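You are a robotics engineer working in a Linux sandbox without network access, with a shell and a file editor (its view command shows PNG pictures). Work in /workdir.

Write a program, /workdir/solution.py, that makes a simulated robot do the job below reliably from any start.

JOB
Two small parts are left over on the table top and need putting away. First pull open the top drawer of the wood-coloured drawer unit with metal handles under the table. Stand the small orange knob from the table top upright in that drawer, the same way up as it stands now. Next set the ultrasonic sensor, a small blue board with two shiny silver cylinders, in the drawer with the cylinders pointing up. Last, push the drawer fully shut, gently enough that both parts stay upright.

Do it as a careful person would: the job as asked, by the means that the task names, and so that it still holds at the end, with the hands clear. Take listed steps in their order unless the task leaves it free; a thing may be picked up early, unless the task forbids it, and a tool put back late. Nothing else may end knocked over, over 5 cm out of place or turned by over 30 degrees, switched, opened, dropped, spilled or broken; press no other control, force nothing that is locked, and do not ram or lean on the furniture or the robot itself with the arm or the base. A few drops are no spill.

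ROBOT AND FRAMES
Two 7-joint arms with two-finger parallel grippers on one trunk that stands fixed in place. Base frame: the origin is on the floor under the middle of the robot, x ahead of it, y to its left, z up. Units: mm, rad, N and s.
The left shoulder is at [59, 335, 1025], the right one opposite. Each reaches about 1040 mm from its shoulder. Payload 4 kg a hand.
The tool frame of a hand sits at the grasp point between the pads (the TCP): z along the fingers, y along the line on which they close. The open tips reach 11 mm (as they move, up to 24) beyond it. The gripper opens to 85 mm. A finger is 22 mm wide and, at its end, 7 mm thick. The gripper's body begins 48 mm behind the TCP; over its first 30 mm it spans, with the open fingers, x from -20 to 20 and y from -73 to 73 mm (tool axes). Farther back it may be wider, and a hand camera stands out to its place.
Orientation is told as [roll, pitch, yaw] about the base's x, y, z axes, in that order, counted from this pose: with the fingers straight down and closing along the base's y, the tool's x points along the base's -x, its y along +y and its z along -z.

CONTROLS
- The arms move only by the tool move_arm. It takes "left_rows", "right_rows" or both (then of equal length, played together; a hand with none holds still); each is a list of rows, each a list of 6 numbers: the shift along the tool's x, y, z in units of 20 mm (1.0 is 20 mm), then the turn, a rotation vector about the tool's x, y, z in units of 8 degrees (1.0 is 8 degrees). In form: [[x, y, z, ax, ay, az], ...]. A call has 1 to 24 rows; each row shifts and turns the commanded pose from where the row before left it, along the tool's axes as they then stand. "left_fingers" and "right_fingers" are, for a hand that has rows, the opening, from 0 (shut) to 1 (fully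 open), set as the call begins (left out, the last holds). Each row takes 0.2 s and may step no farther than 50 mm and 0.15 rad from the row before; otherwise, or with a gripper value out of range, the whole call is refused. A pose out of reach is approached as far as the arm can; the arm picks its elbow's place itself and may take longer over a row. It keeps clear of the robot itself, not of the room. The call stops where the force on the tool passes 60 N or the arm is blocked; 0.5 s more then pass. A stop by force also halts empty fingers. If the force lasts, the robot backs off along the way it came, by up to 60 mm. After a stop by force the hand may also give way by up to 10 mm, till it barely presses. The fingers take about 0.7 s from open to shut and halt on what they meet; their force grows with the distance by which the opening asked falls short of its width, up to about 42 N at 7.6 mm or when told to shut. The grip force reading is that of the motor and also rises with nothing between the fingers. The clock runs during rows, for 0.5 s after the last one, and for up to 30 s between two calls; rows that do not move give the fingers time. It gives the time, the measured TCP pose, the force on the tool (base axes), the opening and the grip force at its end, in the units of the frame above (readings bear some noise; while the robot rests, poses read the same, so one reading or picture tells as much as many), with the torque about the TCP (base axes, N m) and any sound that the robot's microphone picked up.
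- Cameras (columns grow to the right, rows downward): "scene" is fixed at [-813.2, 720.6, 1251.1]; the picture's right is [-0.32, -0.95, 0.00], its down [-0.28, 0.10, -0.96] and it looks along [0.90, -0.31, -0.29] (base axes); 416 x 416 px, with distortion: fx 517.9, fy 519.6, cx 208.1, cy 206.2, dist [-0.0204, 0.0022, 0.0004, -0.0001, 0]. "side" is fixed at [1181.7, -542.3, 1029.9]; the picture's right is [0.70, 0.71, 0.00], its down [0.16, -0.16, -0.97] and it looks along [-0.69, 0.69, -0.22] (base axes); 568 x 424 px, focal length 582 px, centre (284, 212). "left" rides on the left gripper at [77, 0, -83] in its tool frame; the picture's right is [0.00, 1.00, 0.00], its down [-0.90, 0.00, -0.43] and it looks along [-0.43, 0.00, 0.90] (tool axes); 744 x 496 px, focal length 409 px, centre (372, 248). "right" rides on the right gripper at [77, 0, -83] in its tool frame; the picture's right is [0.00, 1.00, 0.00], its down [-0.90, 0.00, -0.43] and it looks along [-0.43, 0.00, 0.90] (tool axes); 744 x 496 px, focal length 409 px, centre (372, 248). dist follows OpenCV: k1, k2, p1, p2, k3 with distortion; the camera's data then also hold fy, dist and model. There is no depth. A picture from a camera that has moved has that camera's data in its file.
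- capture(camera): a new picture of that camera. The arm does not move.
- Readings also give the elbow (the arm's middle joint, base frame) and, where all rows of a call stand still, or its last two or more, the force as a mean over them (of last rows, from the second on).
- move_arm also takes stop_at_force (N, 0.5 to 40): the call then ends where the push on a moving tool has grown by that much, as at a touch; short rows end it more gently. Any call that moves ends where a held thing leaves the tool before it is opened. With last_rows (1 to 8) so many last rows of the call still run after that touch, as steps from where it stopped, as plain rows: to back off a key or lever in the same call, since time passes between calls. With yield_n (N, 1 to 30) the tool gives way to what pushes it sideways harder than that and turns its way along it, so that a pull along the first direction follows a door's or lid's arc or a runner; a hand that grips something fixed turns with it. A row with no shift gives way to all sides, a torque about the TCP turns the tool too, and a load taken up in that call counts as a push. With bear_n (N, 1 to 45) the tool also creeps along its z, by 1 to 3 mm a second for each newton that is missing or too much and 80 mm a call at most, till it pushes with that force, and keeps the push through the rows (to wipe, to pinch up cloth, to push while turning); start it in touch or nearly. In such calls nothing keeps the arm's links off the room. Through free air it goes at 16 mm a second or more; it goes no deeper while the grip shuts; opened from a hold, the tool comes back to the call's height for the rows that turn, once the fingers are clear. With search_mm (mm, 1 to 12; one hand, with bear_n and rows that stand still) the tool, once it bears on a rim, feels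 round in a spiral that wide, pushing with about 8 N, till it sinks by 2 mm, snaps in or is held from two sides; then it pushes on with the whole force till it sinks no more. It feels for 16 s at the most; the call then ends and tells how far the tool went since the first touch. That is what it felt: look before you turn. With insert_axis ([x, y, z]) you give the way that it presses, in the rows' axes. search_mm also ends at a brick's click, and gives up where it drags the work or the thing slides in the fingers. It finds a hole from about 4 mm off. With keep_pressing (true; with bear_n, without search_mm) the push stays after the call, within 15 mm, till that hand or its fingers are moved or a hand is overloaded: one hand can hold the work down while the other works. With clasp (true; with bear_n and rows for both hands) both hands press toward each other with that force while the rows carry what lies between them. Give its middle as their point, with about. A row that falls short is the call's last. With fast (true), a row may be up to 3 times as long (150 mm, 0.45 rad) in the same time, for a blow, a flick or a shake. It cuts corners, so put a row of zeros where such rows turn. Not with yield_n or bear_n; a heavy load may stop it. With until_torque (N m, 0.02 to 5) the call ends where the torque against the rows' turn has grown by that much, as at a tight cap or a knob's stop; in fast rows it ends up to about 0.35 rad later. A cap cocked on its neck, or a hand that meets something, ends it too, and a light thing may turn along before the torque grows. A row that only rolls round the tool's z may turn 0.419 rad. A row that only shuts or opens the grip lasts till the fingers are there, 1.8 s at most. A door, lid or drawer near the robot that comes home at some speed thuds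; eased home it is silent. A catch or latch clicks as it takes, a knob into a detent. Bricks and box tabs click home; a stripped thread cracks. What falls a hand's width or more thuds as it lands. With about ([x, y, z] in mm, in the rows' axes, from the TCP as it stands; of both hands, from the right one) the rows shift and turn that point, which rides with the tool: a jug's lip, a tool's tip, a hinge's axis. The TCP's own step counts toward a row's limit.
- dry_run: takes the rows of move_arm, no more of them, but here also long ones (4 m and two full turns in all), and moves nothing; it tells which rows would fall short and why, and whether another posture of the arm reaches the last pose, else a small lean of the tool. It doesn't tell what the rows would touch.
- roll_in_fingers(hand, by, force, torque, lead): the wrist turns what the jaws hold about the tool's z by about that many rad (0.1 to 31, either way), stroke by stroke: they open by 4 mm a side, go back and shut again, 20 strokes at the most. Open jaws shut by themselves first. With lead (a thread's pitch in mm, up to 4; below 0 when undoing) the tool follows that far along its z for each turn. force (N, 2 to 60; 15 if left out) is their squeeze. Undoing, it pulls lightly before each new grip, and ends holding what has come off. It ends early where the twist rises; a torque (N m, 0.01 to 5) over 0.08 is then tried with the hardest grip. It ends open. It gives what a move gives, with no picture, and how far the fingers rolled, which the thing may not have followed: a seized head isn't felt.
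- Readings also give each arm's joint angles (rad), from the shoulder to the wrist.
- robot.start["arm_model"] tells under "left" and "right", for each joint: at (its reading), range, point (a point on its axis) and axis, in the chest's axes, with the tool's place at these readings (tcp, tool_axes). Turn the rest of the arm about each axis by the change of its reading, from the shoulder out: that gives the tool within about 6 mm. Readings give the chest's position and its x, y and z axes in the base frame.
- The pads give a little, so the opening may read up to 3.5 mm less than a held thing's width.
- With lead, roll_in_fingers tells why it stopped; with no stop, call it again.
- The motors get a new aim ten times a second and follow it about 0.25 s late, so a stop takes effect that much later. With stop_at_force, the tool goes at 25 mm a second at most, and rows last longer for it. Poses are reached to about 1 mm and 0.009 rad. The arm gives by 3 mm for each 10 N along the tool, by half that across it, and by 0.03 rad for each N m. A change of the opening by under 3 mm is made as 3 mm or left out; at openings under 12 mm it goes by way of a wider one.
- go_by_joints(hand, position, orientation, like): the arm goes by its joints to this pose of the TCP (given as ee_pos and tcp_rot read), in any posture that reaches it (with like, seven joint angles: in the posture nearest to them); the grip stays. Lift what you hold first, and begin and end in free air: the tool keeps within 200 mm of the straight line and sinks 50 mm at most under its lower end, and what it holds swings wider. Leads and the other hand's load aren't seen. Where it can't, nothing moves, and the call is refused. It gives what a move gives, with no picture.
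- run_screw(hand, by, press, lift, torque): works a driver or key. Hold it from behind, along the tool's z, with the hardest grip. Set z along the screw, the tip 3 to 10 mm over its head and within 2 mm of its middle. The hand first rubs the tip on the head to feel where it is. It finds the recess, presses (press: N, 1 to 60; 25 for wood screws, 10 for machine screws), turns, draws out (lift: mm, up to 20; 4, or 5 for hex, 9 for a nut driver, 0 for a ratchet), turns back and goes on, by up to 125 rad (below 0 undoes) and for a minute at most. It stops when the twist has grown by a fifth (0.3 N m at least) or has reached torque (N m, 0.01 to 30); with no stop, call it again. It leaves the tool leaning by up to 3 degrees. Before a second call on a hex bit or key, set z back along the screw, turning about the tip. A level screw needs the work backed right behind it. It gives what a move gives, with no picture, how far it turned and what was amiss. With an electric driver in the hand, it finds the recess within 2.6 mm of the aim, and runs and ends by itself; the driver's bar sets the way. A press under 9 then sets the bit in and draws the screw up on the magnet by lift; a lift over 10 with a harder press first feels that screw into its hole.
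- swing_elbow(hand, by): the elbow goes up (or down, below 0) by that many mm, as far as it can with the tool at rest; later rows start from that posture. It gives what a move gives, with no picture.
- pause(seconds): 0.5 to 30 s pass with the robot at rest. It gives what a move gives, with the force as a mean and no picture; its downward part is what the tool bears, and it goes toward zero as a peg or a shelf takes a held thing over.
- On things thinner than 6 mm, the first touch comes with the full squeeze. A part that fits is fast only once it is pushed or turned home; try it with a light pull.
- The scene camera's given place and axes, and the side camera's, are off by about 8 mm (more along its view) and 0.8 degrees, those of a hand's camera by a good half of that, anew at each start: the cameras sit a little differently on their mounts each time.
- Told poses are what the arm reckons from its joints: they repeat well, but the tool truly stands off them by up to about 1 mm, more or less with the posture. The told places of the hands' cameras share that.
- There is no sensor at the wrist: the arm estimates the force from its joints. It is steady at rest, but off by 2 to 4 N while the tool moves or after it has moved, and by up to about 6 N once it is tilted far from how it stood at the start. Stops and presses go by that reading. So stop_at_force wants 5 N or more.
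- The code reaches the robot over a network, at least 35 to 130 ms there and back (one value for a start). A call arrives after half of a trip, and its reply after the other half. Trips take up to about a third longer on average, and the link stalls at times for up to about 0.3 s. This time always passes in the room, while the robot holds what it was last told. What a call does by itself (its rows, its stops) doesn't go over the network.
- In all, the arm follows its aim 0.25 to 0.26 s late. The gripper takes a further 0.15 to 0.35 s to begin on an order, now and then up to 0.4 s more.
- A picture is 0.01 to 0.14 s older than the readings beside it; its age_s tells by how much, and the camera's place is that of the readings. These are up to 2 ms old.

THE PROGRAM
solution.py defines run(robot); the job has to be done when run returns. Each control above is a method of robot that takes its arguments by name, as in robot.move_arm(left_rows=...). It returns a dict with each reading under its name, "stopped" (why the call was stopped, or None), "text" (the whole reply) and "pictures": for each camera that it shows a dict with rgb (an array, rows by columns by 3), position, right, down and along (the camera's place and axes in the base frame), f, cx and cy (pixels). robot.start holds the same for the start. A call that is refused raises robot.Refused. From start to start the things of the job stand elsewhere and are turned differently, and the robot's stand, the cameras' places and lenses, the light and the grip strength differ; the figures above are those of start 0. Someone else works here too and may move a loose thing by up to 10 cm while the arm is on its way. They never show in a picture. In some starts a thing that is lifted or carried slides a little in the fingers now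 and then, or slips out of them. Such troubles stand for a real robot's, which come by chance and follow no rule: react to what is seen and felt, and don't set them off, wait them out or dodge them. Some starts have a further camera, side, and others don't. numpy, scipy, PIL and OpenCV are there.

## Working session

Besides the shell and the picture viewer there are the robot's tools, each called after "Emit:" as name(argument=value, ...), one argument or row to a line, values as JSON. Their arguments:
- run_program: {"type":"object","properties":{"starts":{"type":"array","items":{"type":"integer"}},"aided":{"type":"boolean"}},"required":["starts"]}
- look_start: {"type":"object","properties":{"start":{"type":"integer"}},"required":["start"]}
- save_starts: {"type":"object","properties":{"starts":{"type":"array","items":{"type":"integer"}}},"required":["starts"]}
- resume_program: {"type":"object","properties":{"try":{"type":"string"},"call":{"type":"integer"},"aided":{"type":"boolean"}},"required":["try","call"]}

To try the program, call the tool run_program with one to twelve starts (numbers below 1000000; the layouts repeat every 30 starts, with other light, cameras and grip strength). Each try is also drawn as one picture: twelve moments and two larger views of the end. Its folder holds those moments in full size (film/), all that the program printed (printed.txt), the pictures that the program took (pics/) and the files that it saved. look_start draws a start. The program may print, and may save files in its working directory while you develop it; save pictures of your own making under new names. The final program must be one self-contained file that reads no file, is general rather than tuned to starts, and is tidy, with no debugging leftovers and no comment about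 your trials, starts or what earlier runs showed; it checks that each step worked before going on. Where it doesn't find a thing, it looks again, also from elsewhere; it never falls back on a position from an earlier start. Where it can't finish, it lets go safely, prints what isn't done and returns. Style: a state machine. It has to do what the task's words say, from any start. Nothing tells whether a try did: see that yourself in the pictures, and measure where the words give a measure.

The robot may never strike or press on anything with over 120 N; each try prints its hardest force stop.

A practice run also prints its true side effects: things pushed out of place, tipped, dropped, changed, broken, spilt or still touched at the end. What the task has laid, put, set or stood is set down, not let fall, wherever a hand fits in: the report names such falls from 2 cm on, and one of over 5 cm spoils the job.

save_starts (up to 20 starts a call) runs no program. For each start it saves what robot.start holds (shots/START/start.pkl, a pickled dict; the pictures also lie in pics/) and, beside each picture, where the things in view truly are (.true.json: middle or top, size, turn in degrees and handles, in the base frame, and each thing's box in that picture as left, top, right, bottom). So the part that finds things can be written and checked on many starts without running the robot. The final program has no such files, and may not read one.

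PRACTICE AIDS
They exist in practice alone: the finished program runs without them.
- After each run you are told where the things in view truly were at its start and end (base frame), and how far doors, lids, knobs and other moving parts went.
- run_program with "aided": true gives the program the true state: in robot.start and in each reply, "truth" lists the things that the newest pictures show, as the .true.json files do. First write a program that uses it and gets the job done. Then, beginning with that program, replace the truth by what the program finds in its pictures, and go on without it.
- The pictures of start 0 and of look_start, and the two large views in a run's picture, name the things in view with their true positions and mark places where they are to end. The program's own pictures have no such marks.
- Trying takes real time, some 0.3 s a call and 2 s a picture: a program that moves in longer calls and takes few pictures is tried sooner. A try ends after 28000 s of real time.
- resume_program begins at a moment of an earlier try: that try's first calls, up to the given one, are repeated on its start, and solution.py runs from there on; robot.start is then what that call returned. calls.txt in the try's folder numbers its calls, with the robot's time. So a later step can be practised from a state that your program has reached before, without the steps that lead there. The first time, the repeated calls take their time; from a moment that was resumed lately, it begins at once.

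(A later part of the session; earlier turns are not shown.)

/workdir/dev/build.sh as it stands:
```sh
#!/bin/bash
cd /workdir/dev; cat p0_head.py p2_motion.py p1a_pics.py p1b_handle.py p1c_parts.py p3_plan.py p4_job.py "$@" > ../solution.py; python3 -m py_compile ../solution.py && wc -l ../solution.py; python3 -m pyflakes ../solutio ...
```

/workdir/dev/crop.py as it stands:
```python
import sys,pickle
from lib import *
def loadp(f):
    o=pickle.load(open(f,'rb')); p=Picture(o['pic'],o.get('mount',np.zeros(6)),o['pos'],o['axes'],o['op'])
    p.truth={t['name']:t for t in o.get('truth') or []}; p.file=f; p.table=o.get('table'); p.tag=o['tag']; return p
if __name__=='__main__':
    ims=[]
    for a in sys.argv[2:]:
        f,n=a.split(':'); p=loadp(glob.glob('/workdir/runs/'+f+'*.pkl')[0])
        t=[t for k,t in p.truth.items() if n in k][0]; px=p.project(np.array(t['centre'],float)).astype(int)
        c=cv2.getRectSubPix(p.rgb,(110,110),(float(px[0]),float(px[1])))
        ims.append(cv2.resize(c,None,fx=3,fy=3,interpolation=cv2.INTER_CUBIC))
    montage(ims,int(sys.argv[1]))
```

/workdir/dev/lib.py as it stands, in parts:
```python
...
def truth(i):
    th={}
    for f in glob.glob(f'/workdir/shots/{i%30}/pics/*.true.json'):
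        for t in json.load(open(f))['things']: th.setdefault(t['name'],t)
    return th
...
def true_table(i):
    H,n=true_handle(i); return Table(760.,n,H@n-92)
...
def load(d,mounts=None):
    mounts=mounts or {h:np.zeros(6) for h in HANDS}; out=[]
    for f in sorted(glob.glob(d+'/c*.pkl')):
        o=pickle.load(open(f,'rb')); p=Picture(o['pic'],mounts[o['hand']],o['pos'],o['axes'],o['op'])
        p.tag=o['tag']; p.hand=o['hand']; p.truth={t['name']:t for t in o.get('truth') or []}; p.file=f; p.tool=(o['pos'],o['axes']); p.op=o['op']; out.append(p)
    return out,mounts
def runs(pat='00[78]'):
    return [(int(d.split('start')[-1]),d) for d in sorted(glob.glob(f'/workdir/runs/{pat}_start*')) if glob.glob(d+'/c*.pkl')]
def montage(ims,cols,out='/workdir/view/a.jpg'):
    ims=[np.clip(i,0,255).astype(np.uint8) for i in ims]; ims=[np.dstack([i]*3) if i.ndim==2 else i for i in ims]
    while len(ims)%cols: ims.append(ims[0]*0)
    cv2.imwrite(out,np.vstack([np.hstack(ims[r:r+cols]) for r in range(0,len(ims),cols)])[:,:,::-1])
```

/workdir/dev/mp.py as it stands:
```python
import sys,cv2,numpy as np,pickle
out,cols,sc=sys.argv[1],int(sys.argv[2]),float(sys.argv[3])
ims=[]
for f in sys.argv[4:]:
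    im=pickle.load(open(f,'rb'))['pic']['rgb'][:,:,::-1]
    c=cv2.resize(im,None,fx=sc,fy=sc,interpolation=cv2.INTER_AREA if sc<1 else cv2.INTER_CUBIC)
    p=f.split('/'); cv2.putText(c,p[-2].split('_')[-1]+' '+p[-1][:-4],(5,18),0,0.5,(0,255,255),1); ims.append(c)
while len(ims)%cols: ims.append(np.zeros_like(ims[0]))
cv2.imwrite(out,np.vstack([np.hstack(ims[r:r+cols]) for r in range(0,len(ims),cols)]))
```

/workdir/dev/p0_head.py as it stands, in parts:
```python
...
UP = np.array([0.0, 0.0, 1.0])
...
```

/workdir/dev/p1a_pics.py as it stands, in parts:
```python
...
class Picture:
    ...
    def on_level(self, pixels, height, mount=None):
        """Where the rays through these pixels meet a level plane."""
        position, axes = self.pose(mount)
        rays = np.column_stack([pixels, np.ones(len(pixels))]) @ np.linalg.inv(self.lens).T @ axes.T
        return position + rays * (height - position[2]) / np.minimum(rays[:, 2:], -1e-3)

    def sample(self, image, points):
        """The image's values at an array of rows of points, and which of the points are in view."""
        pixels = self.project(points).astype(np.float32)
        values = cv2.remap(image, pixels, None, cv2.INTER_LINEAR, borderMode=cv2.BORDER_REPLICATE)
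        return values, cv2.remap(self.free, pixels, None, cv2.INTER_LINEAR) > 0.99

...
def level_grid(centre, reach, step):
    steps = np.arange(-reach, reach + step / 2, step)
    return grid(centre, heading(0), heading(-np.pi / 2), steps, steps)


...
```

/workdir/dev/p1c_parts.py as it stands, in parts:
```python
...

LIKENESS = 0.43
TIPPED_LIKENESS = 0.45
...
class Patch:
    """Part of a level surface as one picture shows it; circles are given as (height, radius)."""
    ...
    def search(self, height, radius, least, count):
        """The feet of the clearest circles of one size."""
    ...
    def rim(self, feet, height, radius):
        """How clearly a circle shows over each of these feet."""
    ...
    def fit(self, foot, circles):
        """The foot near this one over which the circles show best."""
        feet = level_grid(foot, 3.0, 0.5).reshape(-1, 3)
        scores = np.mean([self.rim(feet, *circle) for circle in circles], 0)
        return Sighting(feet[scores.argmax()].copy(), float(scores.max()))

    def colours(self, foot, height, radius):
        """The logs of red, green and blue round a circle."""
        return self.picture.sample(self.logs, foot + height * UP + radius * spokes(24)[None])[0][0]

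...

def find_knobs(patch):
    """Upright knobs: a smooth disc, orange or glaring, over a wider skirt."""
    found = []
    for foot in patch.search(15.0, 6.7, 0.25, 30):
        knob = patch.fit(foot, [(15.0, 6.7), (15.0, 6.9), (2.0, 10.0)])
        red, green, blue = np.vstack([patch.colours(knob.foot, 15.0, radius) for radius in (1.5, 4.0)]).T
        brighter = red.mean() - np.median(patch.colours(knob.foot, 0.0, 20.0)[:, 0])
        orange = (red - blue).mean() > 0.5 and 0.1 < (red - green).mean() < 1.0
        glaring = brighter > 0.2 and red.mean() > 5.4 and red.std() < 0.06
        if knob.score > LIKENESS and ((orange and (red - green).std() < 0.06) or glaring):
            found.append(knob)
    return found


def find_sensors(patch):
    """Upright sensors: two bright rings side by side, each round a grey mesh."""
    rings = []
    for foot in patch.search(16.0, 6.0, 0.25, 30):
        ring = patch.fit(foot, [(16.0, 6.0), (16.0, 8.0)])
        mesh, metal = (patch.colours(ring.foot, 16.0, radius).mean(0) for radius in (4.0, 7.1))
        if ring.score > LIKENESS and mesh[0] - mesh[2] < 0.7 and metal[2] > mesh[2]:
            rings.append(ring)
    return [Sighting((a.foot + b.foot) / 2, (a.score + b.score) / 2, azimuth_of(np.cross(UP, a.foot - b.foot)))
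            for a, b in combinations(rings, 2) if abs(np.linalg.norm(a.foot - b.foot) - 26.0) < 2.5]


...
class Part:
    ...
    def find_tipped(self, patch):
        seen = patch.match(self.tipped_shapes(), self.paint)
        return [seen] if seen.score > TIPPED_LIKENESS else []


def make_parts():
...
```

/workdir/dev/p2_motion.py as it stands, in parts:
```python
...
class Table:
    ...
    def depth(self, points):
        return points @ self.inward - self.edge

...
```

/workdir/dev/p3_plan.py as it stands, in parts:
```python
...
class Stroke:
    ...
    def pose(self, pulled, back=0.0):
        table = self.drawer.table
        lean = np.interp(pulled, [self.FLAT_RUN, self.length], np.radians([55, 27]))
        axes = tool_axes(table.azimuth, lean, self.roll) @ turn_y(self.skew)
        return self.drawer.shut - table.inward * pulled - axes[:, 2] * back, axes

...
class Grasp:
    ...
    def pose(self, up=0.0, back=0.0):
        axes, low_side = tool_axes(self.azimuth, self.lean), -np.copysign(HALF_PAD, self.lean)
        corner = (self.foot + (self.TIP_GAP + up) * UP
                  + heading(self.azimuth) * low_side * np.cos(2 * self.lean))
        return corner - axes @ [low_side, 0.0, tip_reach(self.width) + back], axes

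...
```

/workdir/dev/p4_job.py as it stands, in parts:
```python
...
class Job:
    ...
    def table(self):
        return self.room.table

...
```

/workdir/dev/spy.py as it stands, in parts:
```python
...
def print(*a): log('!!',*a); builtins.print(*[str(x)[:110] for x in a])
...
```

View /workdir/view/a.jpg

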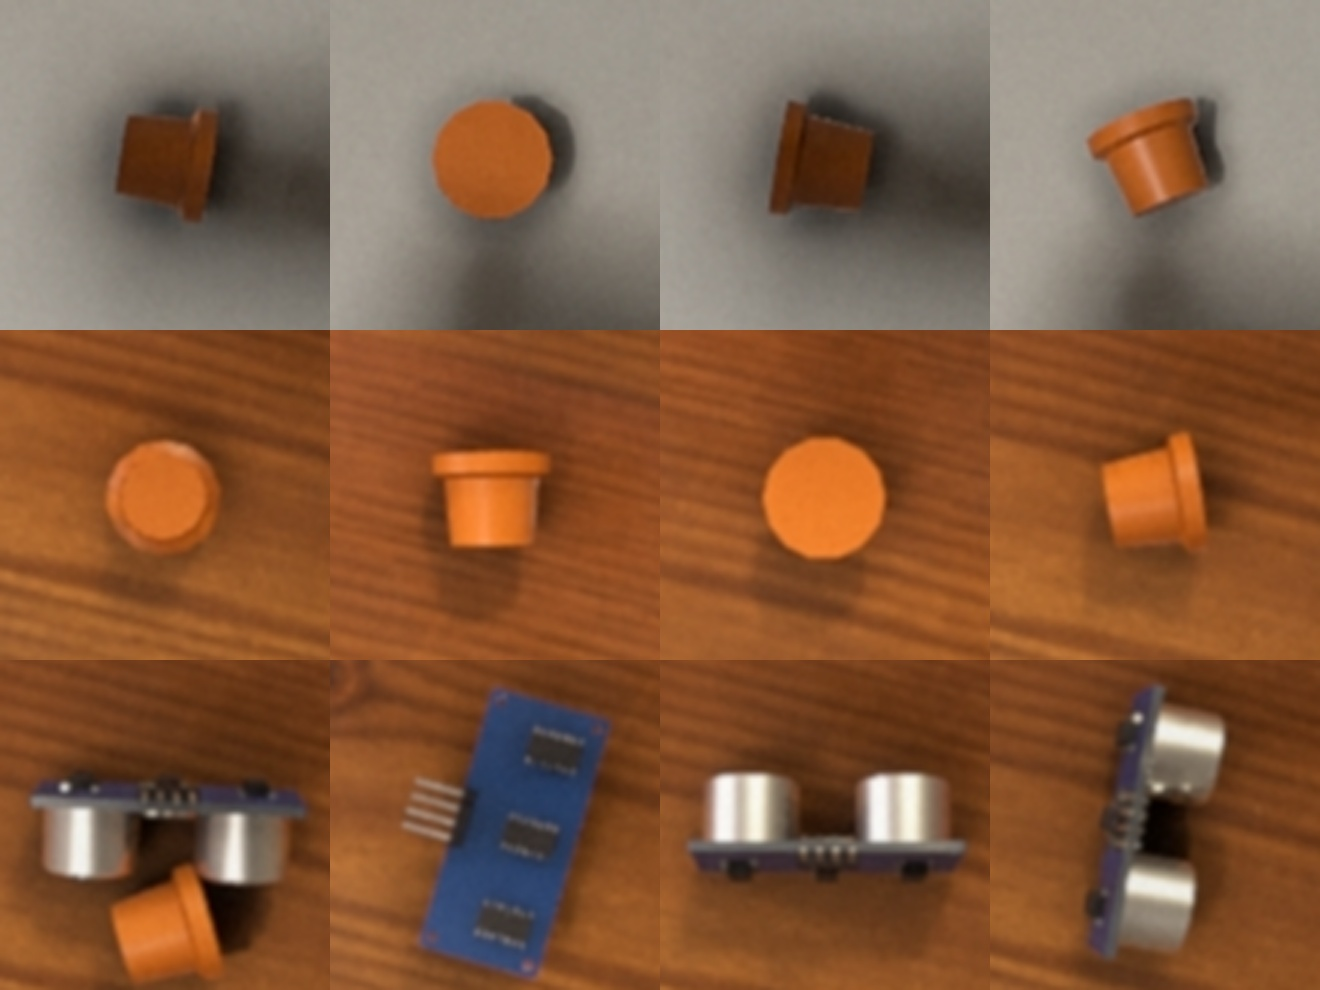

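```bash
cd /workdir/dev && cat t3.py; cat > t4.py <<'E'
from crop import *
import re
for d in sorted(glob.glob('/workdir/runs/01[012]_start*')):
  for f in sorted(glob.glob(d+'/c*.pkl')):
    p=loadp(f); t=[t for k,t in p.truth.items() if 'knob' in k]
    if not t or not p.table: continue
    t=t[0]; c=np.array(t['centre'],float); fl=p.table[0] if c[2]>700 else p.table[0]-272
    if c[2]>790 or 520<c[2]<750: continue
    c[2]=fl; dist=np.linalg.norm(p.pose()[0]-c)
    if dist>330: continue
    P=Patch(p,c,25); out=[]
    for k in find_knobs(P): out.append((round(k.score,2),(k.foot-c)[:2].round(1).tolist(),[round(float(P.rim(k.foot[None],*ci)[0]),2) for ci in((15,6.8),(2,10),(15,10))],round(P.fit(k.foot,[(15,10)]).score,2)))
    print(f[14:-4],t.get('tilt'),round(dist),out)
E
python3 t4.py
```

```text
from lib import *
which=sys.argv[1]; name={'k':'spare knob','s':'ultrasonic sensor'}[which]; fn={'k':find_knobs,'s':find_sensors}[which]
cal=pickle.load(open('cal.pkl','rb')); out=[]; t0=time.time(); n=0
for i,d in runs():
    P,M=load(d,cal[d]); T=true_table(i)
    for p in P:
        if not(p.tag.startswith(('cal','hover','near','put'))): continue
        z=490. if p.tag.startswith('put') else 760.
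        t=p.truth.get(name); c=t and np.array(t['centre'])
        if t and which=='s': c=c-4*heading(np.radians(t['yaw']))
        aim=p.on_level(np.array([[372.,230]]),z)[0]; n+=1
        S=[s for s in fn(Patch(p,aim,300 if p.tag.startswith('cal') else 150)) if z<700 or 0<T.depth(s.foot)<450]
        hit=False
        for s in S:
            e=np.linalg.norm((s.foot-c)[:2]) if t and abs(c[2]-z)<20 else 99
            if e<7: hit=True
            if e<7 or e>15: out.append((e<7,s.score,e,i,p.tag,0,p.sample(p.rgb,level_grid(s.foot+15*UP,24.75,.5))[0],getattr(s,'scan',0),t and np.degrees(wrap(2*(s.azimuth-np.radians(t['yaw']+90))))/2))
        if t and abs(c[2]-z)<20 and not hit and p.sample(p.rgb,level_grid(c+8*UP,18,4.))[1].all() and np.abs(c-aim).max()<(280 if p.tag.startswith('cal') else 130): print('miss',i,p.tag)
print((time.time()-t0)/n)
tr=sorted([o for o in out if o[0]],key=lambda o:o[1]); fa=sorted([o for o in out if not o[0]],key=lambda o:-o[1])
q=lambda x:np.percentile(x,[0,2,10,50,90,100],axis=0).T.round(2).tolist()
print(len(tr),'true',q([o[1] for o in tr]),'err',q([o[2] for o in tr]),'close err',q([o[2] for o in tr if o[4][:3]!='cal']),'\nf',q([o[5] for o in tr])); print('false',[(round(o[1],2),np.round(o[5],2).tolist()) for o in fa[:12]])
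if which=='s': print('yaw',q([o[8] for o in tr]))
def lab(o):
    im=np.clip(o[6],0,255).astype(np.uint8); cv2.putText(im,f'{o[1]:.2f}',(2,12),0,.4,(0,255,0),1); return im
ims=[lab(o) for o in tr[:15]+fa[:15]]
while len(ims)<30: ims.append(ims[0]*0)
montage(ims,15,f'/workdir/view/{which}.jpg')
010_start6/c06_find_handle 0 328 []
010_start6/c07_find_handle 0 302 []
010_start6/c08_find_part 0 275 [(0.66, [0.5, 0.0], [0.69, 0.59, 0.51], 0.54)]
010_start6/c09_approach_part 0 242 [(0.58, [0.5, 0.0], [0.55, 0.62, 0.45], 0.54)]
010_start6/c10_approach_part 0 169 [(0.73, [0.0, 0.0], [0.76, 0.7, 0.22], 0.48)]
010_start6/c11_check_parts 0 262 [(0.7, [1.0, -0.5], [0.66, 0.78, 0.66], 0.79)]
010_start6/c15_find_part 0 281 [(0.68, [0.5, 0.0], [0.62, 0.8, 0.35], 0.81)]
010_start7/c02_measure_table 0 288 [(0.71, [-2.5, -1.5], [0.76, 0.64, 0.39], 0.71)]
010_start7/c05_measure_table 0 317 [(0.65, [4.5, 0.0], [0.84, 0.28, -0.06], 0.42)]
010_start7/c06_find_handle 0 326 []
010_start7/c08_find_part 0 267 [(0.65, [0.0, -0.5], [0.66, 0.66, 0.49], 0.59)]
010_start7/c09_approach_part 0 235 [(0.63, [0.0, -1.0], [0.63, 0.65, 0.46], 0.59)]
010_start7/c10_approach_part 0 161 [(0.61, [0.0, -1.0], [0.6, 0.65, 0.16], 0.53)]
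010_start7/c11_find_part 0 269 [(0.63, [0.5, -0.5], [0.6, 0.69, 0.34], 0.7)]
010_start7/c12_approach_part 0 234 [(0.66, [0.5, -1.0], [0.63, 0.73, 0.54], 0.67)]
010_start7/c13_approach_part 0 161 [(0.63, [0.5, -0.5], [0.6, 0.7, 0.17], 0.61)]
010_start7/c14_check_parts 0 256 [(0.64, [0.0, -1.5], [0.56, 0.81, 0.68], 0.81)]
010_start7/c18_check_parts 0 280 [(0.63, [0.0, -3.0], [0.66, 0.56, 0.24], 0.59)]
011_start10/c01_measure_table 0 313 [(0.69, [6.5, 4.0], [0.82, 0.44, 0.05], 0.49)]
011_start10/c07_find_handle 0 313 []
011_start10/c08_find_part 0 275 [(0.61, [1.0, -1.0], [0.61, 0.64, 0.37], 0.53)]
011_start10/c09_approach_part 0 239 [(0.67, [0.0, -0.5], [0.68, 0.64, 0.3], 0.57)]
011_start10/c10_approach_part 0 167 [(0.61, [0.5, -0.5], [0.57, 0.68, 0.39], 0.44)]
011_start10/c11_drop 0 302 [(0.68, [-1.0, 1.0], [0.64, 0.78, 0.43], 0.83)]
011_start10/c12_find_part 0 270 [(0.57, [0.0, 0.0], [0.48, 0.76, 0.74], 0.77)]
011_start10/c13_approach_part 0 242 [(0.65, [0.5, -0.5], [0.58, 0.78, 0.73], 0.81)]
011_start10/c14_approach_part 0 168 [(0.65, [0.5, 0.5], [0.61, 0.73, 0.53], 0.78)]
011_start10/c16_tipped 180 244 [(0.5, [5.0, -1.5], [0.35, 0.83, 0.29], 0.72)]
011_start10/c17_tipped 180 266 [(0.44, [5.5, 1.5], [0.26, 0.82, 0.31], 0.73)]
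011_start10/c18_tipped 180 233 [(0.47, [4.0, -4.5], [0.33, 0.77, 0.23], 0.76)]
011_start10/c22_drop 180 328 []
011_start10/c23_find_part 180 308 []
011_start10/c24_approach_part 180 244 []
011_start10/c25_approach_part 180 166 []
011_start10/c26_find_part 180 310 []
011_start10/c27_approach_part 180 245 []
011_start10/c28_approach_part 180 166 []
011_start10/c29_find_part 180 310 []
011_start10/c30_approach_part 180 244 []
011_start10/c31_approach_part 180 167 []
011_start10/c32_find_part 180 310 []
011_start10/c33_approach_part 180 245 []
011_start10/c34_approach_part 180 166 []
011_start10/c35_find_part 180 310 []
011_start10/c36_approach_part 180 245 []
011_start10/c37_approach_part 180 167 []
011_start10/c38_find_part 180 311 []
011_start10/c39_approach_part 180 245 []
011_start10/c40_approach_part 180 166 []
011_start10/c41_find_part 180 310 []
011_start10/c42_approach_part 180 245 []
011_start10/c43_approach_part 180 166 []
011_start10/c44_find_part 180 310 []
011_start10/c45_approach_part 180 244 []
011_start10/c46_approach_part 180 167 []
011_start12/c04_measure_table 0 324 [(0.64, [5.0, 7.0], [0.76, 0.41, 0.01], 0.4)]
011_start12/c05_measure_table 0 315 [(0.61, [-0.5, -5.0], [0.7, 0.42, 0.05], 0.53)]
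011_start12/c06_find_handle 0 257 []
011_start12/c07_find_handle 0 221 []
011_start12/c08_find_part 0 271 [(0.62, [0.0, -1.5], [0.64, 0.61, 0.56], 0.59)]
011_start12/c09_approach_part 0 239 [(0.58, [0.0, -0.5], [0.56, 0.62, 0.38], 0.55)]
011_start12/c10_approach_part 0 166 [(0.68, [0.0, -0.5], [0.7, 0.65, 0.34], 0.54)]
011_start12/c12_find_part 0 270 [(0.58, [0.5, -1.0], [0.6, 0.55, 0.33], 0.54)]
011_start15/c04_measure_table 0 322 [(0.63, [6.0, 9.5], [0.77, 0.38, 0.13], 0.38)]
011_start15/c06_find_handle 0 273 []
011_start15/c07_find_handle 0 231 []
011_start15/c08_find_part 0 259 [(0.68, [-1.0, -0.5], [0.69, 0.66, 0.57], 0.6)]
011_start15/c09_approach_part 0 226 [(0.58, [-1.0, -0.5], [0.53, 0.68, 0.39], 0.55)]
011_start15/c10_approach_part 0 153 [(0.67, [-0.5, -1.0], [0.64, 0.72, 0.34], 0.55)]
011_start15/c11_drop 0 293 [(0.69, [-0.5, -0.5], [0.65, 0.77, 0.34], 0.8)]
011_start15/c12_find_part 0 258 [(0.65, [-1.0, -0.5], [0.57, 0.81, 0.78], 0.81)]
011_start15/c13_approach_part 0 246 [(0.73, [2.0, 1.0], [0.68, 0.82, 0.75], 0.8)]
011_start15/c14_approach_part 0 172 [(0.69, [2.5, 0.0], [0.67, 0.75, 0.56], 0.68)]
011_start15/c15_find_part 0 258 [(0.62, [-1.0, -1.0], [0.55, 0.78, 0.68], 0.82)]
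011_start15/c16_approach_part 0 245 [(0.72, [2.5, 1.0], [0.67, 0.82, 0.77], 0.8)]
011_start15/c17_approach_part 0 172 [(0.69, [2.5, 0.0], [0.67, 0.75, 0.54], 0.65)]
011_start15/c18_find_part 0 258 [(0.62, [-1.0, -0.5], [0.53, 0.81, 0.69], 0.8)]
011_start15/c19_approach_part 0 245 [(0.74, [2.5, 1.0], [0.7, 0.81, 0.79], 0.79)]
011_start15/c20_approach_part 0 172 [(0.67, [3.0, 0.0], [0.65, 0.71, 0.57], 0.67)]
011_start15/c21_find_part 0 258 [(0.65, [-0.5, -1.0], [0.57, 0.81, 0.74], 0.81)]
011_start15/c22_approach_part 0 245 [(0.73, [2.0, 1.0], [0.68, 0.83, 0.74], 0.8)]
011_start15/c23_approach_part 0 172 [(0.67, [2.5, 0.0], [0.62, 0.76, 0.56], 0.68)]
011_start15/c24_find_part 0 258 [(0.65, [-0.5, -1.0], [0.58, 0.81, 0.75], 0.82)]
011_start15/c25_approach_part 0 245 [(0.72, [2.5, 1.0], [0.68, 0.81, 0.77], 0.79)]
011_start15/c26_approach_part 0 172 [(0.65, [2.5, 0.0], [0.6, 0.74, 0.55], 0.67)]
011_start15/c27_find_part 0 258 [(0.65, [-1.0, -0.5], [0.58, 0.81, 0.71], 0.82)]
011_start15/c28_approach_part 0 245 [(0.72, [2.0, 1.0], [0.67, 0.82, 0.77], 0.8)]
011_start15/c29_approach_part 0 172 [(0.69, [2.5, 0.0], [0.65, 0.76, 0.56], 0.68)]
011_start15/c30_find_part 0 257 [(0.61, [-0.5, 0.0], [0.5, 0.8, 0.78], 0.8)]
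011_start15/c31_approach_part 0 245 [(0.72, [2.5, 1.0], [0.68, 0.82, 0.79], 0.8)]
011_start15/c32_approach_part 0 171 [(0.69, [2.0, 0.0], [0.66, 0.75, 0.56], 0.68)]
011_start15/c33_find_part 0 257 [(0.61, [-1.0, -0.5], [0.52, 0.79, 0.71], 0.8)]
011_start15/c34_approach_part 0 245 [(0.71, [2.5, 1.0], [0.66, 0.82, 0.77], 0.79)]
011_start15/c35_approach_part 0 172 [(0.7, [2.5, 0.0], [0.67, 0.76, 0.57], 0.68)]
012_start19/c05_measure_table 0 289 [(0.69, [5.5, -2.0], [0.71, 0.64, 0.34], 0.68)]
012_start19/c06_find_handle 0 211 []
012_start19/c07_find_handle 0 180 []
012_start19/c08_find_part 0 272 [(0.64, [0.0, -0.5], [0.67, 0.59, 0.49], 0.57)]
012_start19/c09_find 90 222 []
012_start19/c10_tipped 90 274 []
012_start19/c11_tipped 90 221 []
012_start19/c12_find 180 222 [(0.49, [2.0, 2.0], [0.35, 0.77, 0.47], 0.76)]
012_start19/c13_tipped 180 274 []
012_start19/c14_tipped 180 221 [(0.47, [2.0, 2.5], [0.34, 0.72, 0.38], 0.77)]
012_start19/c15_find 90 221 []
012_start19/c16_tipped 90 274 []
012_start19/c17_tipped 90 221 []
012_start19/c18_find 90 220 []
012_start19/c19_tipped 90 273 []
012_start19/c20_tipped 90 221 []
012_start19/c22_find 90 227 []
012_start19/c23_tipped 90 273 []
012_start19/c24_tipped 90 223 []
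012_start19/c25_find 90 224 []
012_start19/c26_tipped 90 273 []
012_start19/c27_tipped 90 223 []
012_start19/c28_find 90 225 []
012_start19/c29_tipped 90 275 []
012_start19/c30_tipped 90 224 []
012_start19/c31_find 90 241 []
012_start19/c32_tipped 90 323 []
012_start19/c33_tipped 90 267 []
012_start22/c08_find_part 0 268 [(0.65, [-0.5, 0.0], [0.66, 0.64, 0.58], 0.62)]
012_start22/c09_find 0 218 [(0.59, [0.0, 0.5], [0.57, 0.64, 0.53], 0.57)]
012_start22/c10_tipped 0 270 [(0.63, [0.5, 1.0], [0.64, 0.64, 0.4], 0.63)]
012_start22/c11_tipped 0 218 [(0.58, [0.0, 0.5], [0.55, 0.65, 0.6], 0.6)]
012_start22/c12_find 90 218 []
012_start22/c13_tipped 90 270 []
012_start22/c14_tipped 90 218 []
012_start22/c15_find 180 220 []
012_start22/c16_tipped 180 270 [(0.46, [2.0, -0.5], [0.36, 0.68, 0.37], 0.81)]
012_start22/c17_tipped 180 218 []
012_start22/c18_find 90 218 []
012_start22/c19_tipped 90 270 []
012_start22/c20_tipped 90 218 []
012_start22/c21_find_part 90 277 []
012_start22/c22_find 90 219 []
012_start22/c23_tipped 90 269 []
012_start22/c24_tipped 90 219 []
012_start22/c25_find 90 225 []
012_start22/c26_tipped 90 275 []
012_start22/c27_tipped 90 228 []
012_start22/c28_find 90 225 []
012_start22/c29_tipped 90 272 []
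012_start22/c30_tipped 90 226 []
012_start22/c31_find 90 225 []
012_start22/c32_tipped 90 272 []
012_start22/c33_tipped 90 225 []
```

```bash
cd /workdir/dev && python3 - <<'E'
s=open('p1c_parts.py').read()
s=s.replace("""        if knob.score > LIKENESS and ((orange and (red - green).std() < 0.06) or glaring):
""","""        knob.score = min(knob.score, float(patch.rim(knob.foot[None], 15.0, 6.8)[0]))
        if knob.score > LIKENESS and ((orange and (red - green).std() < 0.06) or glaring):
""")
open('p1c_parts.py','w').write(s)
E
python3 t3.py k
```

```text
0.1646619075304502
89 true [0.5, 0.5, 0.54, 0.63, 0.68, 0.73] err [0.11, 0.14, 0.37, 1.11, 2.04, 6.44] close err [0.11, 0.12, 0.23, 0.9, 1.58, 3.33] 
f [0.0, 0.0, 0.0, 0.0, 0.0, 0.0]
false [(0.44, 0)]
```

View /workdir/view/k.jpg

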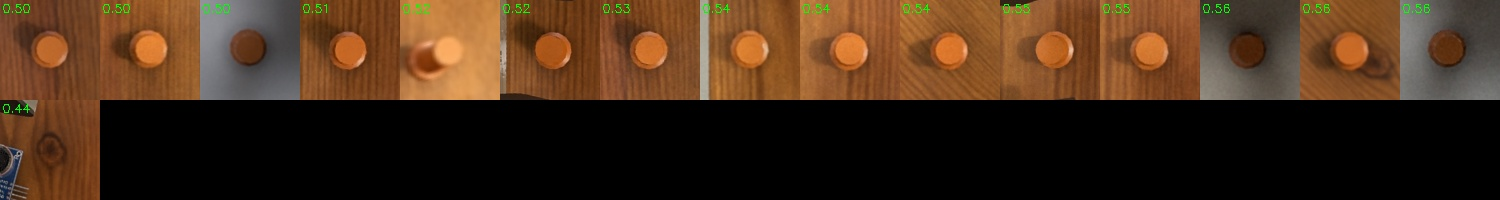

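```bash
cd /workdir/dev && sed -i 's/t\[.yaw.\]+90/t["yaw"]/' t3.py && python3 t3.py s
```

```text
miss 4 cal0
miss 6 cal0
0.12198992983087317
77 true [0.59, 0.6, 0.64, 0.8, 0.86, 0.89] err [0.11, 0.2, 0.4, 1.19, 3.31, 5.38] close err [0.11, 0.15, 0.36, 1.15, 2.17, 3.36] 
f [0.0, 0.0, 0.0, 0.0, 0.0, 0.0]
false []
yaw [-2.09, -2.09, -0.94, -0.19, 0.69, 1.48]
```

```bash
cd /workdir/dev && cat > t5.py <<'E'
from crop import *
import lib
cal=pickle.load(open('cal.pkl','rb')); out=[]
def feats(P,foot):
    k=P.fit(foot,[(15.0,6.7),(15.0,6.9),(2.0,10.0)]); sc=min(k.score,float(P.rim(k.foot[None],15.0,6.8)[0]))
    red,green,blue=np.vstack([P.colours(k.foot,15.0,r) for r in(1.5,4.0)]).T
    ar=np.median(P.colours(k.foot,0.0,20.0),0)
    return k.foot,[sc,(red-blue).mean(),(red-green).mean(),(red-green).std(),red.std(),np.median(red[:24])-np.median(red[24:]),red.mean()-ar[0],np.median(np.abs(np.diff(red[24:])))]
allp=[]
for i,d in runs():
    for p in load(d,cal[d])[0]:
        if p.tag.startswith(('cal','hover','near','put')): allp.append((p,490. if p.tag.startswith('put') else 760.,true_table(i)))
for d in sorted(glob.glob('/workdir/runs/01[012]_start*')):
    for f in sorted(glob.glob(d+'/c*.pkl')):
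        p=loadp(f)
        if p.table and not 'handle' in p.tag and not 'drawer' in p.tag:
            T=Table(*p.table); aim=p.on_level(np.array([[372.,230]]),760)[0]
            allp.append((p,760. if p.pose()[0][2]>850 and T.depth(aim)>0 else 490.,T))
for p,z,T in allp:
    t=p.truth.get('spare knob'); aim=p.on_level(np.array([[372.,230]]),z)[0]
    P=Patch(p,aim,250)
    for foot in P.search(15.0,6.7,0.25,30):
        ft,f=feats(P,foot)
        e=np.linalg.norm(ft[:2]-t['centre'][:2]) if t else 99
        if f[0]>0.33 and f[1]>0.5 and 0.1<f[2]<1 and f[3]<0.06 and (z<700 or 0<T.depth(ft)<450) and (e>15 or (e<7 and t.get('tilt',0)<20 and abs(t['centre'][2]-z)<20)): out.append((e<7,z,f))
np.set_printoptions(precision=2,suppress=True,linewidth=150)
for z in(760,490):
    print(z,'true',sum(o[0] and o[1]==z for o in out)); print(np.percentile([o[2] for o in out if o[0] and o[1]==z],[0,3,50,97,100],axis=0))
print('false'); print(np.array(sorted([o[2] for o in out if not o[0]],reverse=True)[:25]))
E
python3 t5.py
```

```text
760 true 103
[[ 0.5   0.6   0.25  0.    0.   -0.01  0.2   0.  ]
 [ 0.52  0.66  0.28  0.    0.   -0.01  0.22  0.  ]
 [ 0.63  1.24  0.5   0.01  0.    0.    0.41  0.  ]
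 [ 0.72  1.6   0.64  0.02  0.02  0.01  0.49  0.01]
 [ 0.74  1.67  0.67  0.02  0.03  0.01  0.52  0.01]]
490 true 54
[[ 0.49  0.93  0.48  0.    0.   -0.02 -0.23  0.  ]
 [ 0.51  0.94  0.49  0.    0.   -0.01 -0.16  0.  ]
 [ 0.62  1.17  0.54  0.01  0.01  0.    0.01  0.01]
 [ 0.69  1.62  0.66  0.02  0.15  0.01  0.1   0.05]
 [ 0.7   1.68  0.72  0.02  0.15  0.02  0.11  0.05]]
false
[[ 0.46  1.07  0.91  0.03  0.02  0.01 -0.09  0.01]
 [ 0.44  1.11  0.57  0.02  0.16 -0.31 -0.37  0.04]
 [ 0.43  0.89  0.5   0.03  0.14 -0.28 -0.29  0.04]
 [ 0.42  0.9   0.5   0.03  0.14 -0.27 -0.3   0.04]
 [ 0.41  0.81  0.46  0.02  0.12 -0.15 -0.29  0.03]
 [ 0.41  0.9   0.5   0.02  0.14 -0.28 -0.31  0.03]
 [ 0.41  0.91  0.5   0.03  0.14 -0.26 -0.31  0.03]
 [ 0.41  0.9   0.5   0.03  0.14 -0.28 -0.3   0.04]
 [ 0.41  0.7   0.42  0.03  0.13 -0.28 -0.32  0.04]
 [ 0.41  1.03  0.54  0.02  0.14 -0.26 -0.29  0.03]
 [ 0.41  0.9   0.5   0.03  0.14 -0.26 -0.3   0.03]
 [ 0.41  0.89  0.49  0.01  0.12 -0.21 -0.36  0.03]
 [ 0.4   0.9   0.5   0.03  0.13 -0.23 -0.3   0.02]
 [ 0.4   0.52  0.14  0.03  0.32  0.05  0.25  0.1 ]
 [ 0.4   0.94  0.51  0.03  0.13 -0.26 -0.29  0.03]
 [ 0.4   0.98  0.52  0.02  0.14 -0.24 -0.31  0.02]
 [ 0.39  0.8   0.46  0.02  0.14 -0.26 -0.31  0.03]
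 [ 0.39  0.94  0.49  0.03  0.14 -0.26 -0.32  0.04]
 [ 0.39  0.89  0.46  0.03  0.15 -0.31 -0.37  0.05]
 [ 0.39  0.83  0.44  0.02  0.14 -0.24 -0.31  0.03]
 [ 0.39  0.83  0.44  0.03  0.14 -0.25 -0.3   0.03]
 [ 0.38  0.94  0.51  0.02  0.12 -0.19 -0.29  0.02]
 [ 0.38  0.99  0.53  0.02  0.13 -0.24 -0.3   0.03]
 [ 0.38  0.67  0.4   0.03  0.14 -0.28 -0.37  0.04]
 [ 0.38  0.99  0.52  0.02  0.13 -0.26 -0.3   0.03]]
```

```bash
cd /workdir/dev && python3 - <<'E'
s=open('p1c_parts.py').read()
a=s.index('def find_knobs'); b=s.index('def find_sensors')
s=s[:a]+'''def find_knobs(patch):
    """Upright knobs: a smooth disc, orange or glaring, over a wider skirt."""
    found = []
    for foot in patch.search(15.0, 6.7, 0.25, 30):
        knob = patch.fit(foot, [(15.0, 6.7), (15.0, 6.9), (2.0, 10.0)])
        knob.score = min(knob.score, float(patch.rim(knob.foot[None], 15.0, 6.8)[0]))
        middle, top, around = (np.median(patch.colours(knob.foot, *circle), axis=0)
                               for circle in ((15.0, 1.5), (15.0, 4.0), (0.0, 20.0)))
        (red, green, blue), contrast = top, top - around
        smooth = np.abs(middle - top).max() < 0.1
        stands_out = contrast[0] > 0.08 or contrast[0] - contrast[2] > 0.5
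        orange = red - blue > 0.5 and 0.15 < red - green < 0.9
        glaring = contrast[0] > 0.2 and red > 5.4
        if knob.score > LIKENESS and smooth and stands_out and (orange or glaring):
            found.append(knob)
    return found


'''+s[b:]
open('p1c_parts.py','w').write(s)
E
cat > t5.py <<'E'
from crop import *
cal=pickle.load(open('cal.pkl','rb')); out=[]
def allpics(pat='01[012]'):
    for i,d in runs():
        for p in load(d,cal[d])[0]:
            if p.tag.startswith(('cal','hover','near','put')): yield p,490. if p.tag.startswith('put') else 760.,true_table(i)
    for d in sorted(glob.glob(f'/workdir/runs/{pat}_start*')):
        for f in sorted(glob.glob(d+'/c*.pkl')):
            p=loadp(f)
            if p.table and not 'handle' in p.tag and not 'drawer' in p.tag:
                T=Table(*p.table); aim=p.on_level(np.array([[372.,230]]),760)[0]
                yield p,760. if p.pose()[0][2]>850 and T.depth(aim)>0 else 490.,T
if __name__=='__main__':
  import lib; lib.LIKENESS=0.33; ims=[]
  for p,z,T in allpics():
    t=p.truth.get('spare knob'); aim=p.on_level(np.array([[372.,230]]),z)[0]
    P=Patch(p,aim,250); hit=False
    up=t and t.get('tilt',0)<20 and abs(t['centre'][2]-z)<20
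    for k in find_knobs(P):
        e=np.linalg.norm(k.foot[:2]-t['centre'][:2]) if t else 99
        if (z<700 or 0<T.depth(k.foot)<450):
            if e<12 and up: hit=True; out.append((True,k.score))
            elif not(e<25 and up): out.append((False,k.score,p.file[14:],round(e))); ims.append(p.sample(p.rgb,level_grid(k.foot+15*UP,24.75,.5))[0])
    if up and not hit and p.sample(p.rgb,level_grid(np.array(t['centre'],float),18,4.))[1].all() and np.abs(t['centre']-aim).max()<230: print('miss',p.file)
  print(sum(o[0] for o in out),np.percentile([o[1] for o in out if o[0]],[0,3,50]).round(2)); print([(round(o[1],2),*o[2:]) for o in sorted(out,key=lambda o:-o[1]) if not o[0]])
E
python3 t5.py
```

```text
169 [0.49 0.52 0.63]
[(0.42, '012_start19/c15_find.pkl', 2), (0.42, '012_start22/c29_tipped.pkl', 63), (0.42, '012_start22/c30_tipped.pkl', 63), (0.4, '010_start6/c20_find_part.pkl', 626), (0.4, '012_start19/c16_tipped.pkl', 1), (0.4, '012_start22/c30_tipped.pkl', 70), (0.38, '012_start19/c11_tipped.pkl', 0), (0.38, '011_start10/c38_find_part.pkl', 2), (0.38, '012_start22/c28_find.pkl', 71), (0.37, '012_start19/c14_tipped.pkl', 3), (0.37, '012_start19/c12_find.pkl', 3), (0.36, '012_start19/c19_tipped.pkl', 7), (0.36, '012_start22/c19_tipped.pkl', 3), (0.36, '011_start10/c32_find_part.pkl', 4), (0.36, '011_start10/c15_drop.pkl', 4), (0.36, '011_start10/c26_find_part.pkl', 4), (0.35, '012_start22/c16_tipped.pkl', 2), (0.35, '011_start10/c41_find_part.pkl', 4), (0.35, '012_start22/c21_find_part.pkl', 3), (0.35, '011_start15/c00_measure_table.pkl', 487), (0.34, '008_start6/c03_cal0.pkl', 121), (0.34, '011_start10/c16_tipped.pkl', 5), (0.34, '011_start10/c22_drop.pkl', 3), (0.34, '007_start0/c02_cal2.pkl', 197), (0.34, '008_start2/c02_cal2.pkl', 529), (0.34, '007_start5/c00_cal0.pkl',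 348), (0.34, '012_start22/c04_measure_table.pkl', 311), (0.34, '011_start10/c29_find_part.pkl', 5), (0.34, '011_start10/c23_find_part.pkl', 2), (0.34, '011_start10/c00_measure_table.pkl', 331), (0.33, '011_start10/c18_tipped.pkl', 5), (0.33, '011_start10/c44_find_part.pkl', 4)]
```

```bash
cd /workdir/dev && sed -i 's/^LIKENESS = 0.43/LIKENESS = 0.46/' p1c_parts.py && cat > t6.py <<'E'
from t5 import *
import lib; lib.TIPPED_LIKENESS=0; parts=make_parts(); out=[]; t0=time.time(); n=0
for p,z,T in allpics():
    if p.tag.startswith(('cal','measure','near','approach')): continue
    if '011_start10' in p.file and int(p.file.split('/c')[-1][:2])>26: continue
    if '011_start15' in p.file and int(p.file.split('/c')[-1][:2])>15: continue
    aim=p.on_level(np.array([[372.,230]]),z)[0]; P=Patch(p,aim,150)
    for part,name in zip(parts,('spare knob','ultrasonic sensor')):
        t=p.truth.get(name); k=part.find_tipped(P)[0]; n+=1
        if z>700 and not 0<T.depth(k.foot)<450: continue
        e=np.linalg.norm(k.foot[:2]-t['centre'][:2]) if t else 999
        near=t and np.abs(np.array(t['centre'])-aim).max()<130
        kind='tip' if near and t.get('tilt',0)>30 else 'up' if e<25 else 'false'
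        out.append((part.name,z,kind,round(k.score,2),round(e),k.lie,t and t.get('tilt'),p.file[14:-4],p.sample(p.rgb,level_grid(k.foot+8*UP,34.75,.5))[0]))
print((time.time()-t0)/n); ims=[]
for nm in('knob','sensor'):
    for z in(760,490):
        o=[x for x in out if x[:2]==(nm,z)]
        print(nm,z,'TIP',sorted([(x[3],x[4],x[5][:2],x[6]) for x in o if x[2]=='tip']))
        print('   up',np.percentile([x[3] for x in o if x[2]=='up'] or [0],[0,50,100]),'false',sorted([x[3] for x in o if x[2]=='false'])[::-1][:12])
        f=sorted([x for x in o if x[2]=='false'],key=lambda x:-x[3])[:8]; ims+=[x[-1] for x in f]+[np.zeros((140,140,3))]*(8-len(f))
montage(ims,8)
E
python3 t6.py
```

```text
0.6271198064508573
knob 760 TIP [(0.36, 55, 'up', 90), (0.42, 1, 'on', 90), (0.47, 1, 'on', 90), (0.47, 1, 'on', 90), (0.5, 1, 'on', 90), (0.52, 3, 'on', 90), (0.52, 3, 'on', 90), (0.53, 1, 'on', 90), (0.53, 1, 'on', 90), (0.54, 2, 'on', 90), (0.54, 3, 'on', 90), (0.54, 4, 'on', 90), (0.54, 4, 'on', 90), (0.55, 2, 'on', 90), (0.55, 3, 'on', 90), (0.56, 3, 'on', 90), (0.57, 2, 'on', 90), (0.57, 3, 'on', 90), (0.59, 3, 'on', 90), (0.66, 1, 'up', 180), (0.68, 3, 'up', 180), (0.7, 1, 'up', 180)]
   up [0.41 0.57 0.67] false [0.49, 0.41, 0.4, 0.4, 0.4, 0.4, 0.39, 0.39, 0.38, 0.38, 0.38, 0.37]
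knob 490 TIP [(0.55, 1, 'up', 90), (0.6, 4, 'on', 90), (0.63, 2, 'on', 90), (0.71, 0, 'on', 90), (0.73, 3, 'on', 90), (0.73, 4, 'on', 90), (0.74, 2, 'on', 90), (0.74, 3, 'on', 90), (0.76, 1, 'on', 90), (0.76, 3, 'on', 90), (0.77, 0, 'on', 90), (0.77, 1, 'on', 90), (0.77, 2, 'on', 90), (0.77, 3, 'on', 90), (0.78, 0, 'on', 90), (0.78, 0, 'on', 90), (0.78, 1, 'on', 90), (0.79, 2, 'on', 90), (0.79, 2, 'on', 90), (0.83, 8, 'up', 180), (0.84, 1, 'on', 90), (0.84, 8, 'up', 180), (0.86, 1, 'on', 90), (0.86, 2, 'up', 180), (0.87, 1, 'up', 180), (0.87, 2, 'up', 180), (0.87, 6, 'up', 180), (0.88, 0, 'up', 180), (0.88, 1, 'up', 180), (0.9, 2, 'up', 180)]
   up [0.66 0.9  0.96] false [0.52, 0.5, 0.5, 0.47, 0.45, 0.42, 0.42, 0.4]
sensor 760 TIP [(0.55, 3, 'on', 101), (0.56, 2, 'on', 101), (0.57, 1, 'on', 101), (0.57, 2, 'on', 101), (0.58, 2, 'on', 101), (0.59, 1, 'on', 101), (0.6, 2, 'on', 101), (0.62, 3, 'on', 101), (0.64, 1, 'on', 101), (0.64, 4, 'up', 180), (0.66, 5, 'up', 180), (0.74, 5, 'up', 180)]
   up [0.41 0.6  0.7 ] false [0.6, 0.59, 0.56, 0.47, 0.46, 0.45, 0.44, 0.44, 0.43, 0.43, 0.43, 0.42]
sensor 490 TIP [(0.37, 6, 'up', 101), (0.39, 80, 'up', 101), (0.4, 5, 'up', 101)]
   up [0.41 0.47 0.55] false [0.48, 0.48, 0.45, 0.43, 0.43, 0.41, 0.41, 0.41, 0.39, 0.38, 0.38, 0.38]
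```

View /workdir/view/a.jpg

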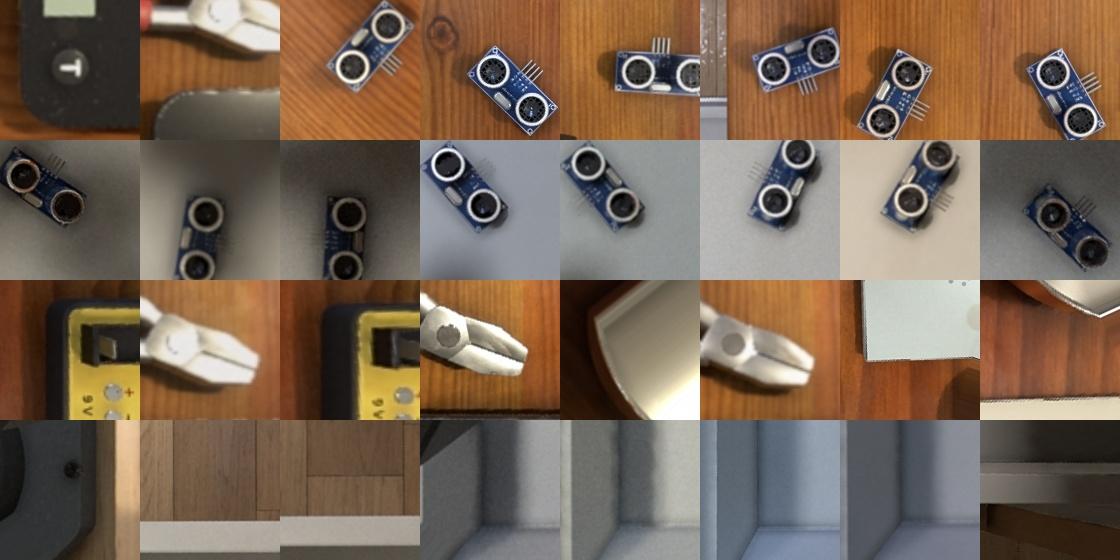

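```bash
cd /workdir/dev && grep -E "pic|spot|STATE|!!" ../runs/010_start6/log.txt | sed -n '30,75p' | cut -c1-150; python3 mp.py ../view/a.jpg 2 1 ../runs/010_start6/c1[5-8]*.pkl
```

```text
STATE check_parts 
   pic 11
   spot knob [ 604. -121.  490.] ([604.6, -121.3, 490.5], 0.69, 0)
STATE find_part 
   spot sensor [779. 192. 750.] None
   spot sensor [779. 192. 750.] None
   spot sensor [779. 192. 750.] None
   spot sensor [ 775. -208.  750.] None
   spot sensor [ 775. -208.  750.] ([863.5, -214.9, 760.6], 0.82, 33)
   spot sensor [ 775. -208.  750.] ([863.7, -215.4, 760.6], 0.82, -146)
   pic 12
   spot sensor [ 863. -215.  761.] ([863.2, -215.1, 760.6], 0.89, 34)
STATE approach_part ('right', [863.0, -215.0, 761.0], 34, 25, 18.0, 'gap', 46)
   pic 13
   spot sensor [ 863. -215.  761.] ([863.5, -215.4, 760.6], 0.87, 34)
   pic 14
   spot sensor [ 863. -215.  761.] ([863.5, -215.1, 760.6], 0.79, 35)
STATE take_part 
STATE carry_part 
!! carry_part: stopped (right hand): the held thing left the tool; the commanded pose is now the measured one
STATE recover 
STATE find_part 
   pic 15
   spot sensor [ 582. -171.  490.] None
   pic 16
   spot sensor [ 582. -171.  490.] None
   pic 17
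   spot sensor [ 831. -171.  761.] None
   pic 18
   spot sensor [831. 129. 761.] None
   pic 19
   spot sensor [ 831. -421.  761.] None
   pic 20
   spot sensor [830. 429. 761.] None
   pic 21
   spot sensor [ 582. -171.  490.] None
   pic 22
   spot sensor [ 831. -171.  761.] None
   pic 23
   spot sensor [831. 129. 761.] None
   pic 24
   spot sensor [ 831. -421.  761.] None
   pic 25
   spot sensor [830. 429. 761.] None
!! The sensor is nowhere to be seen.
STATE give_up 
```

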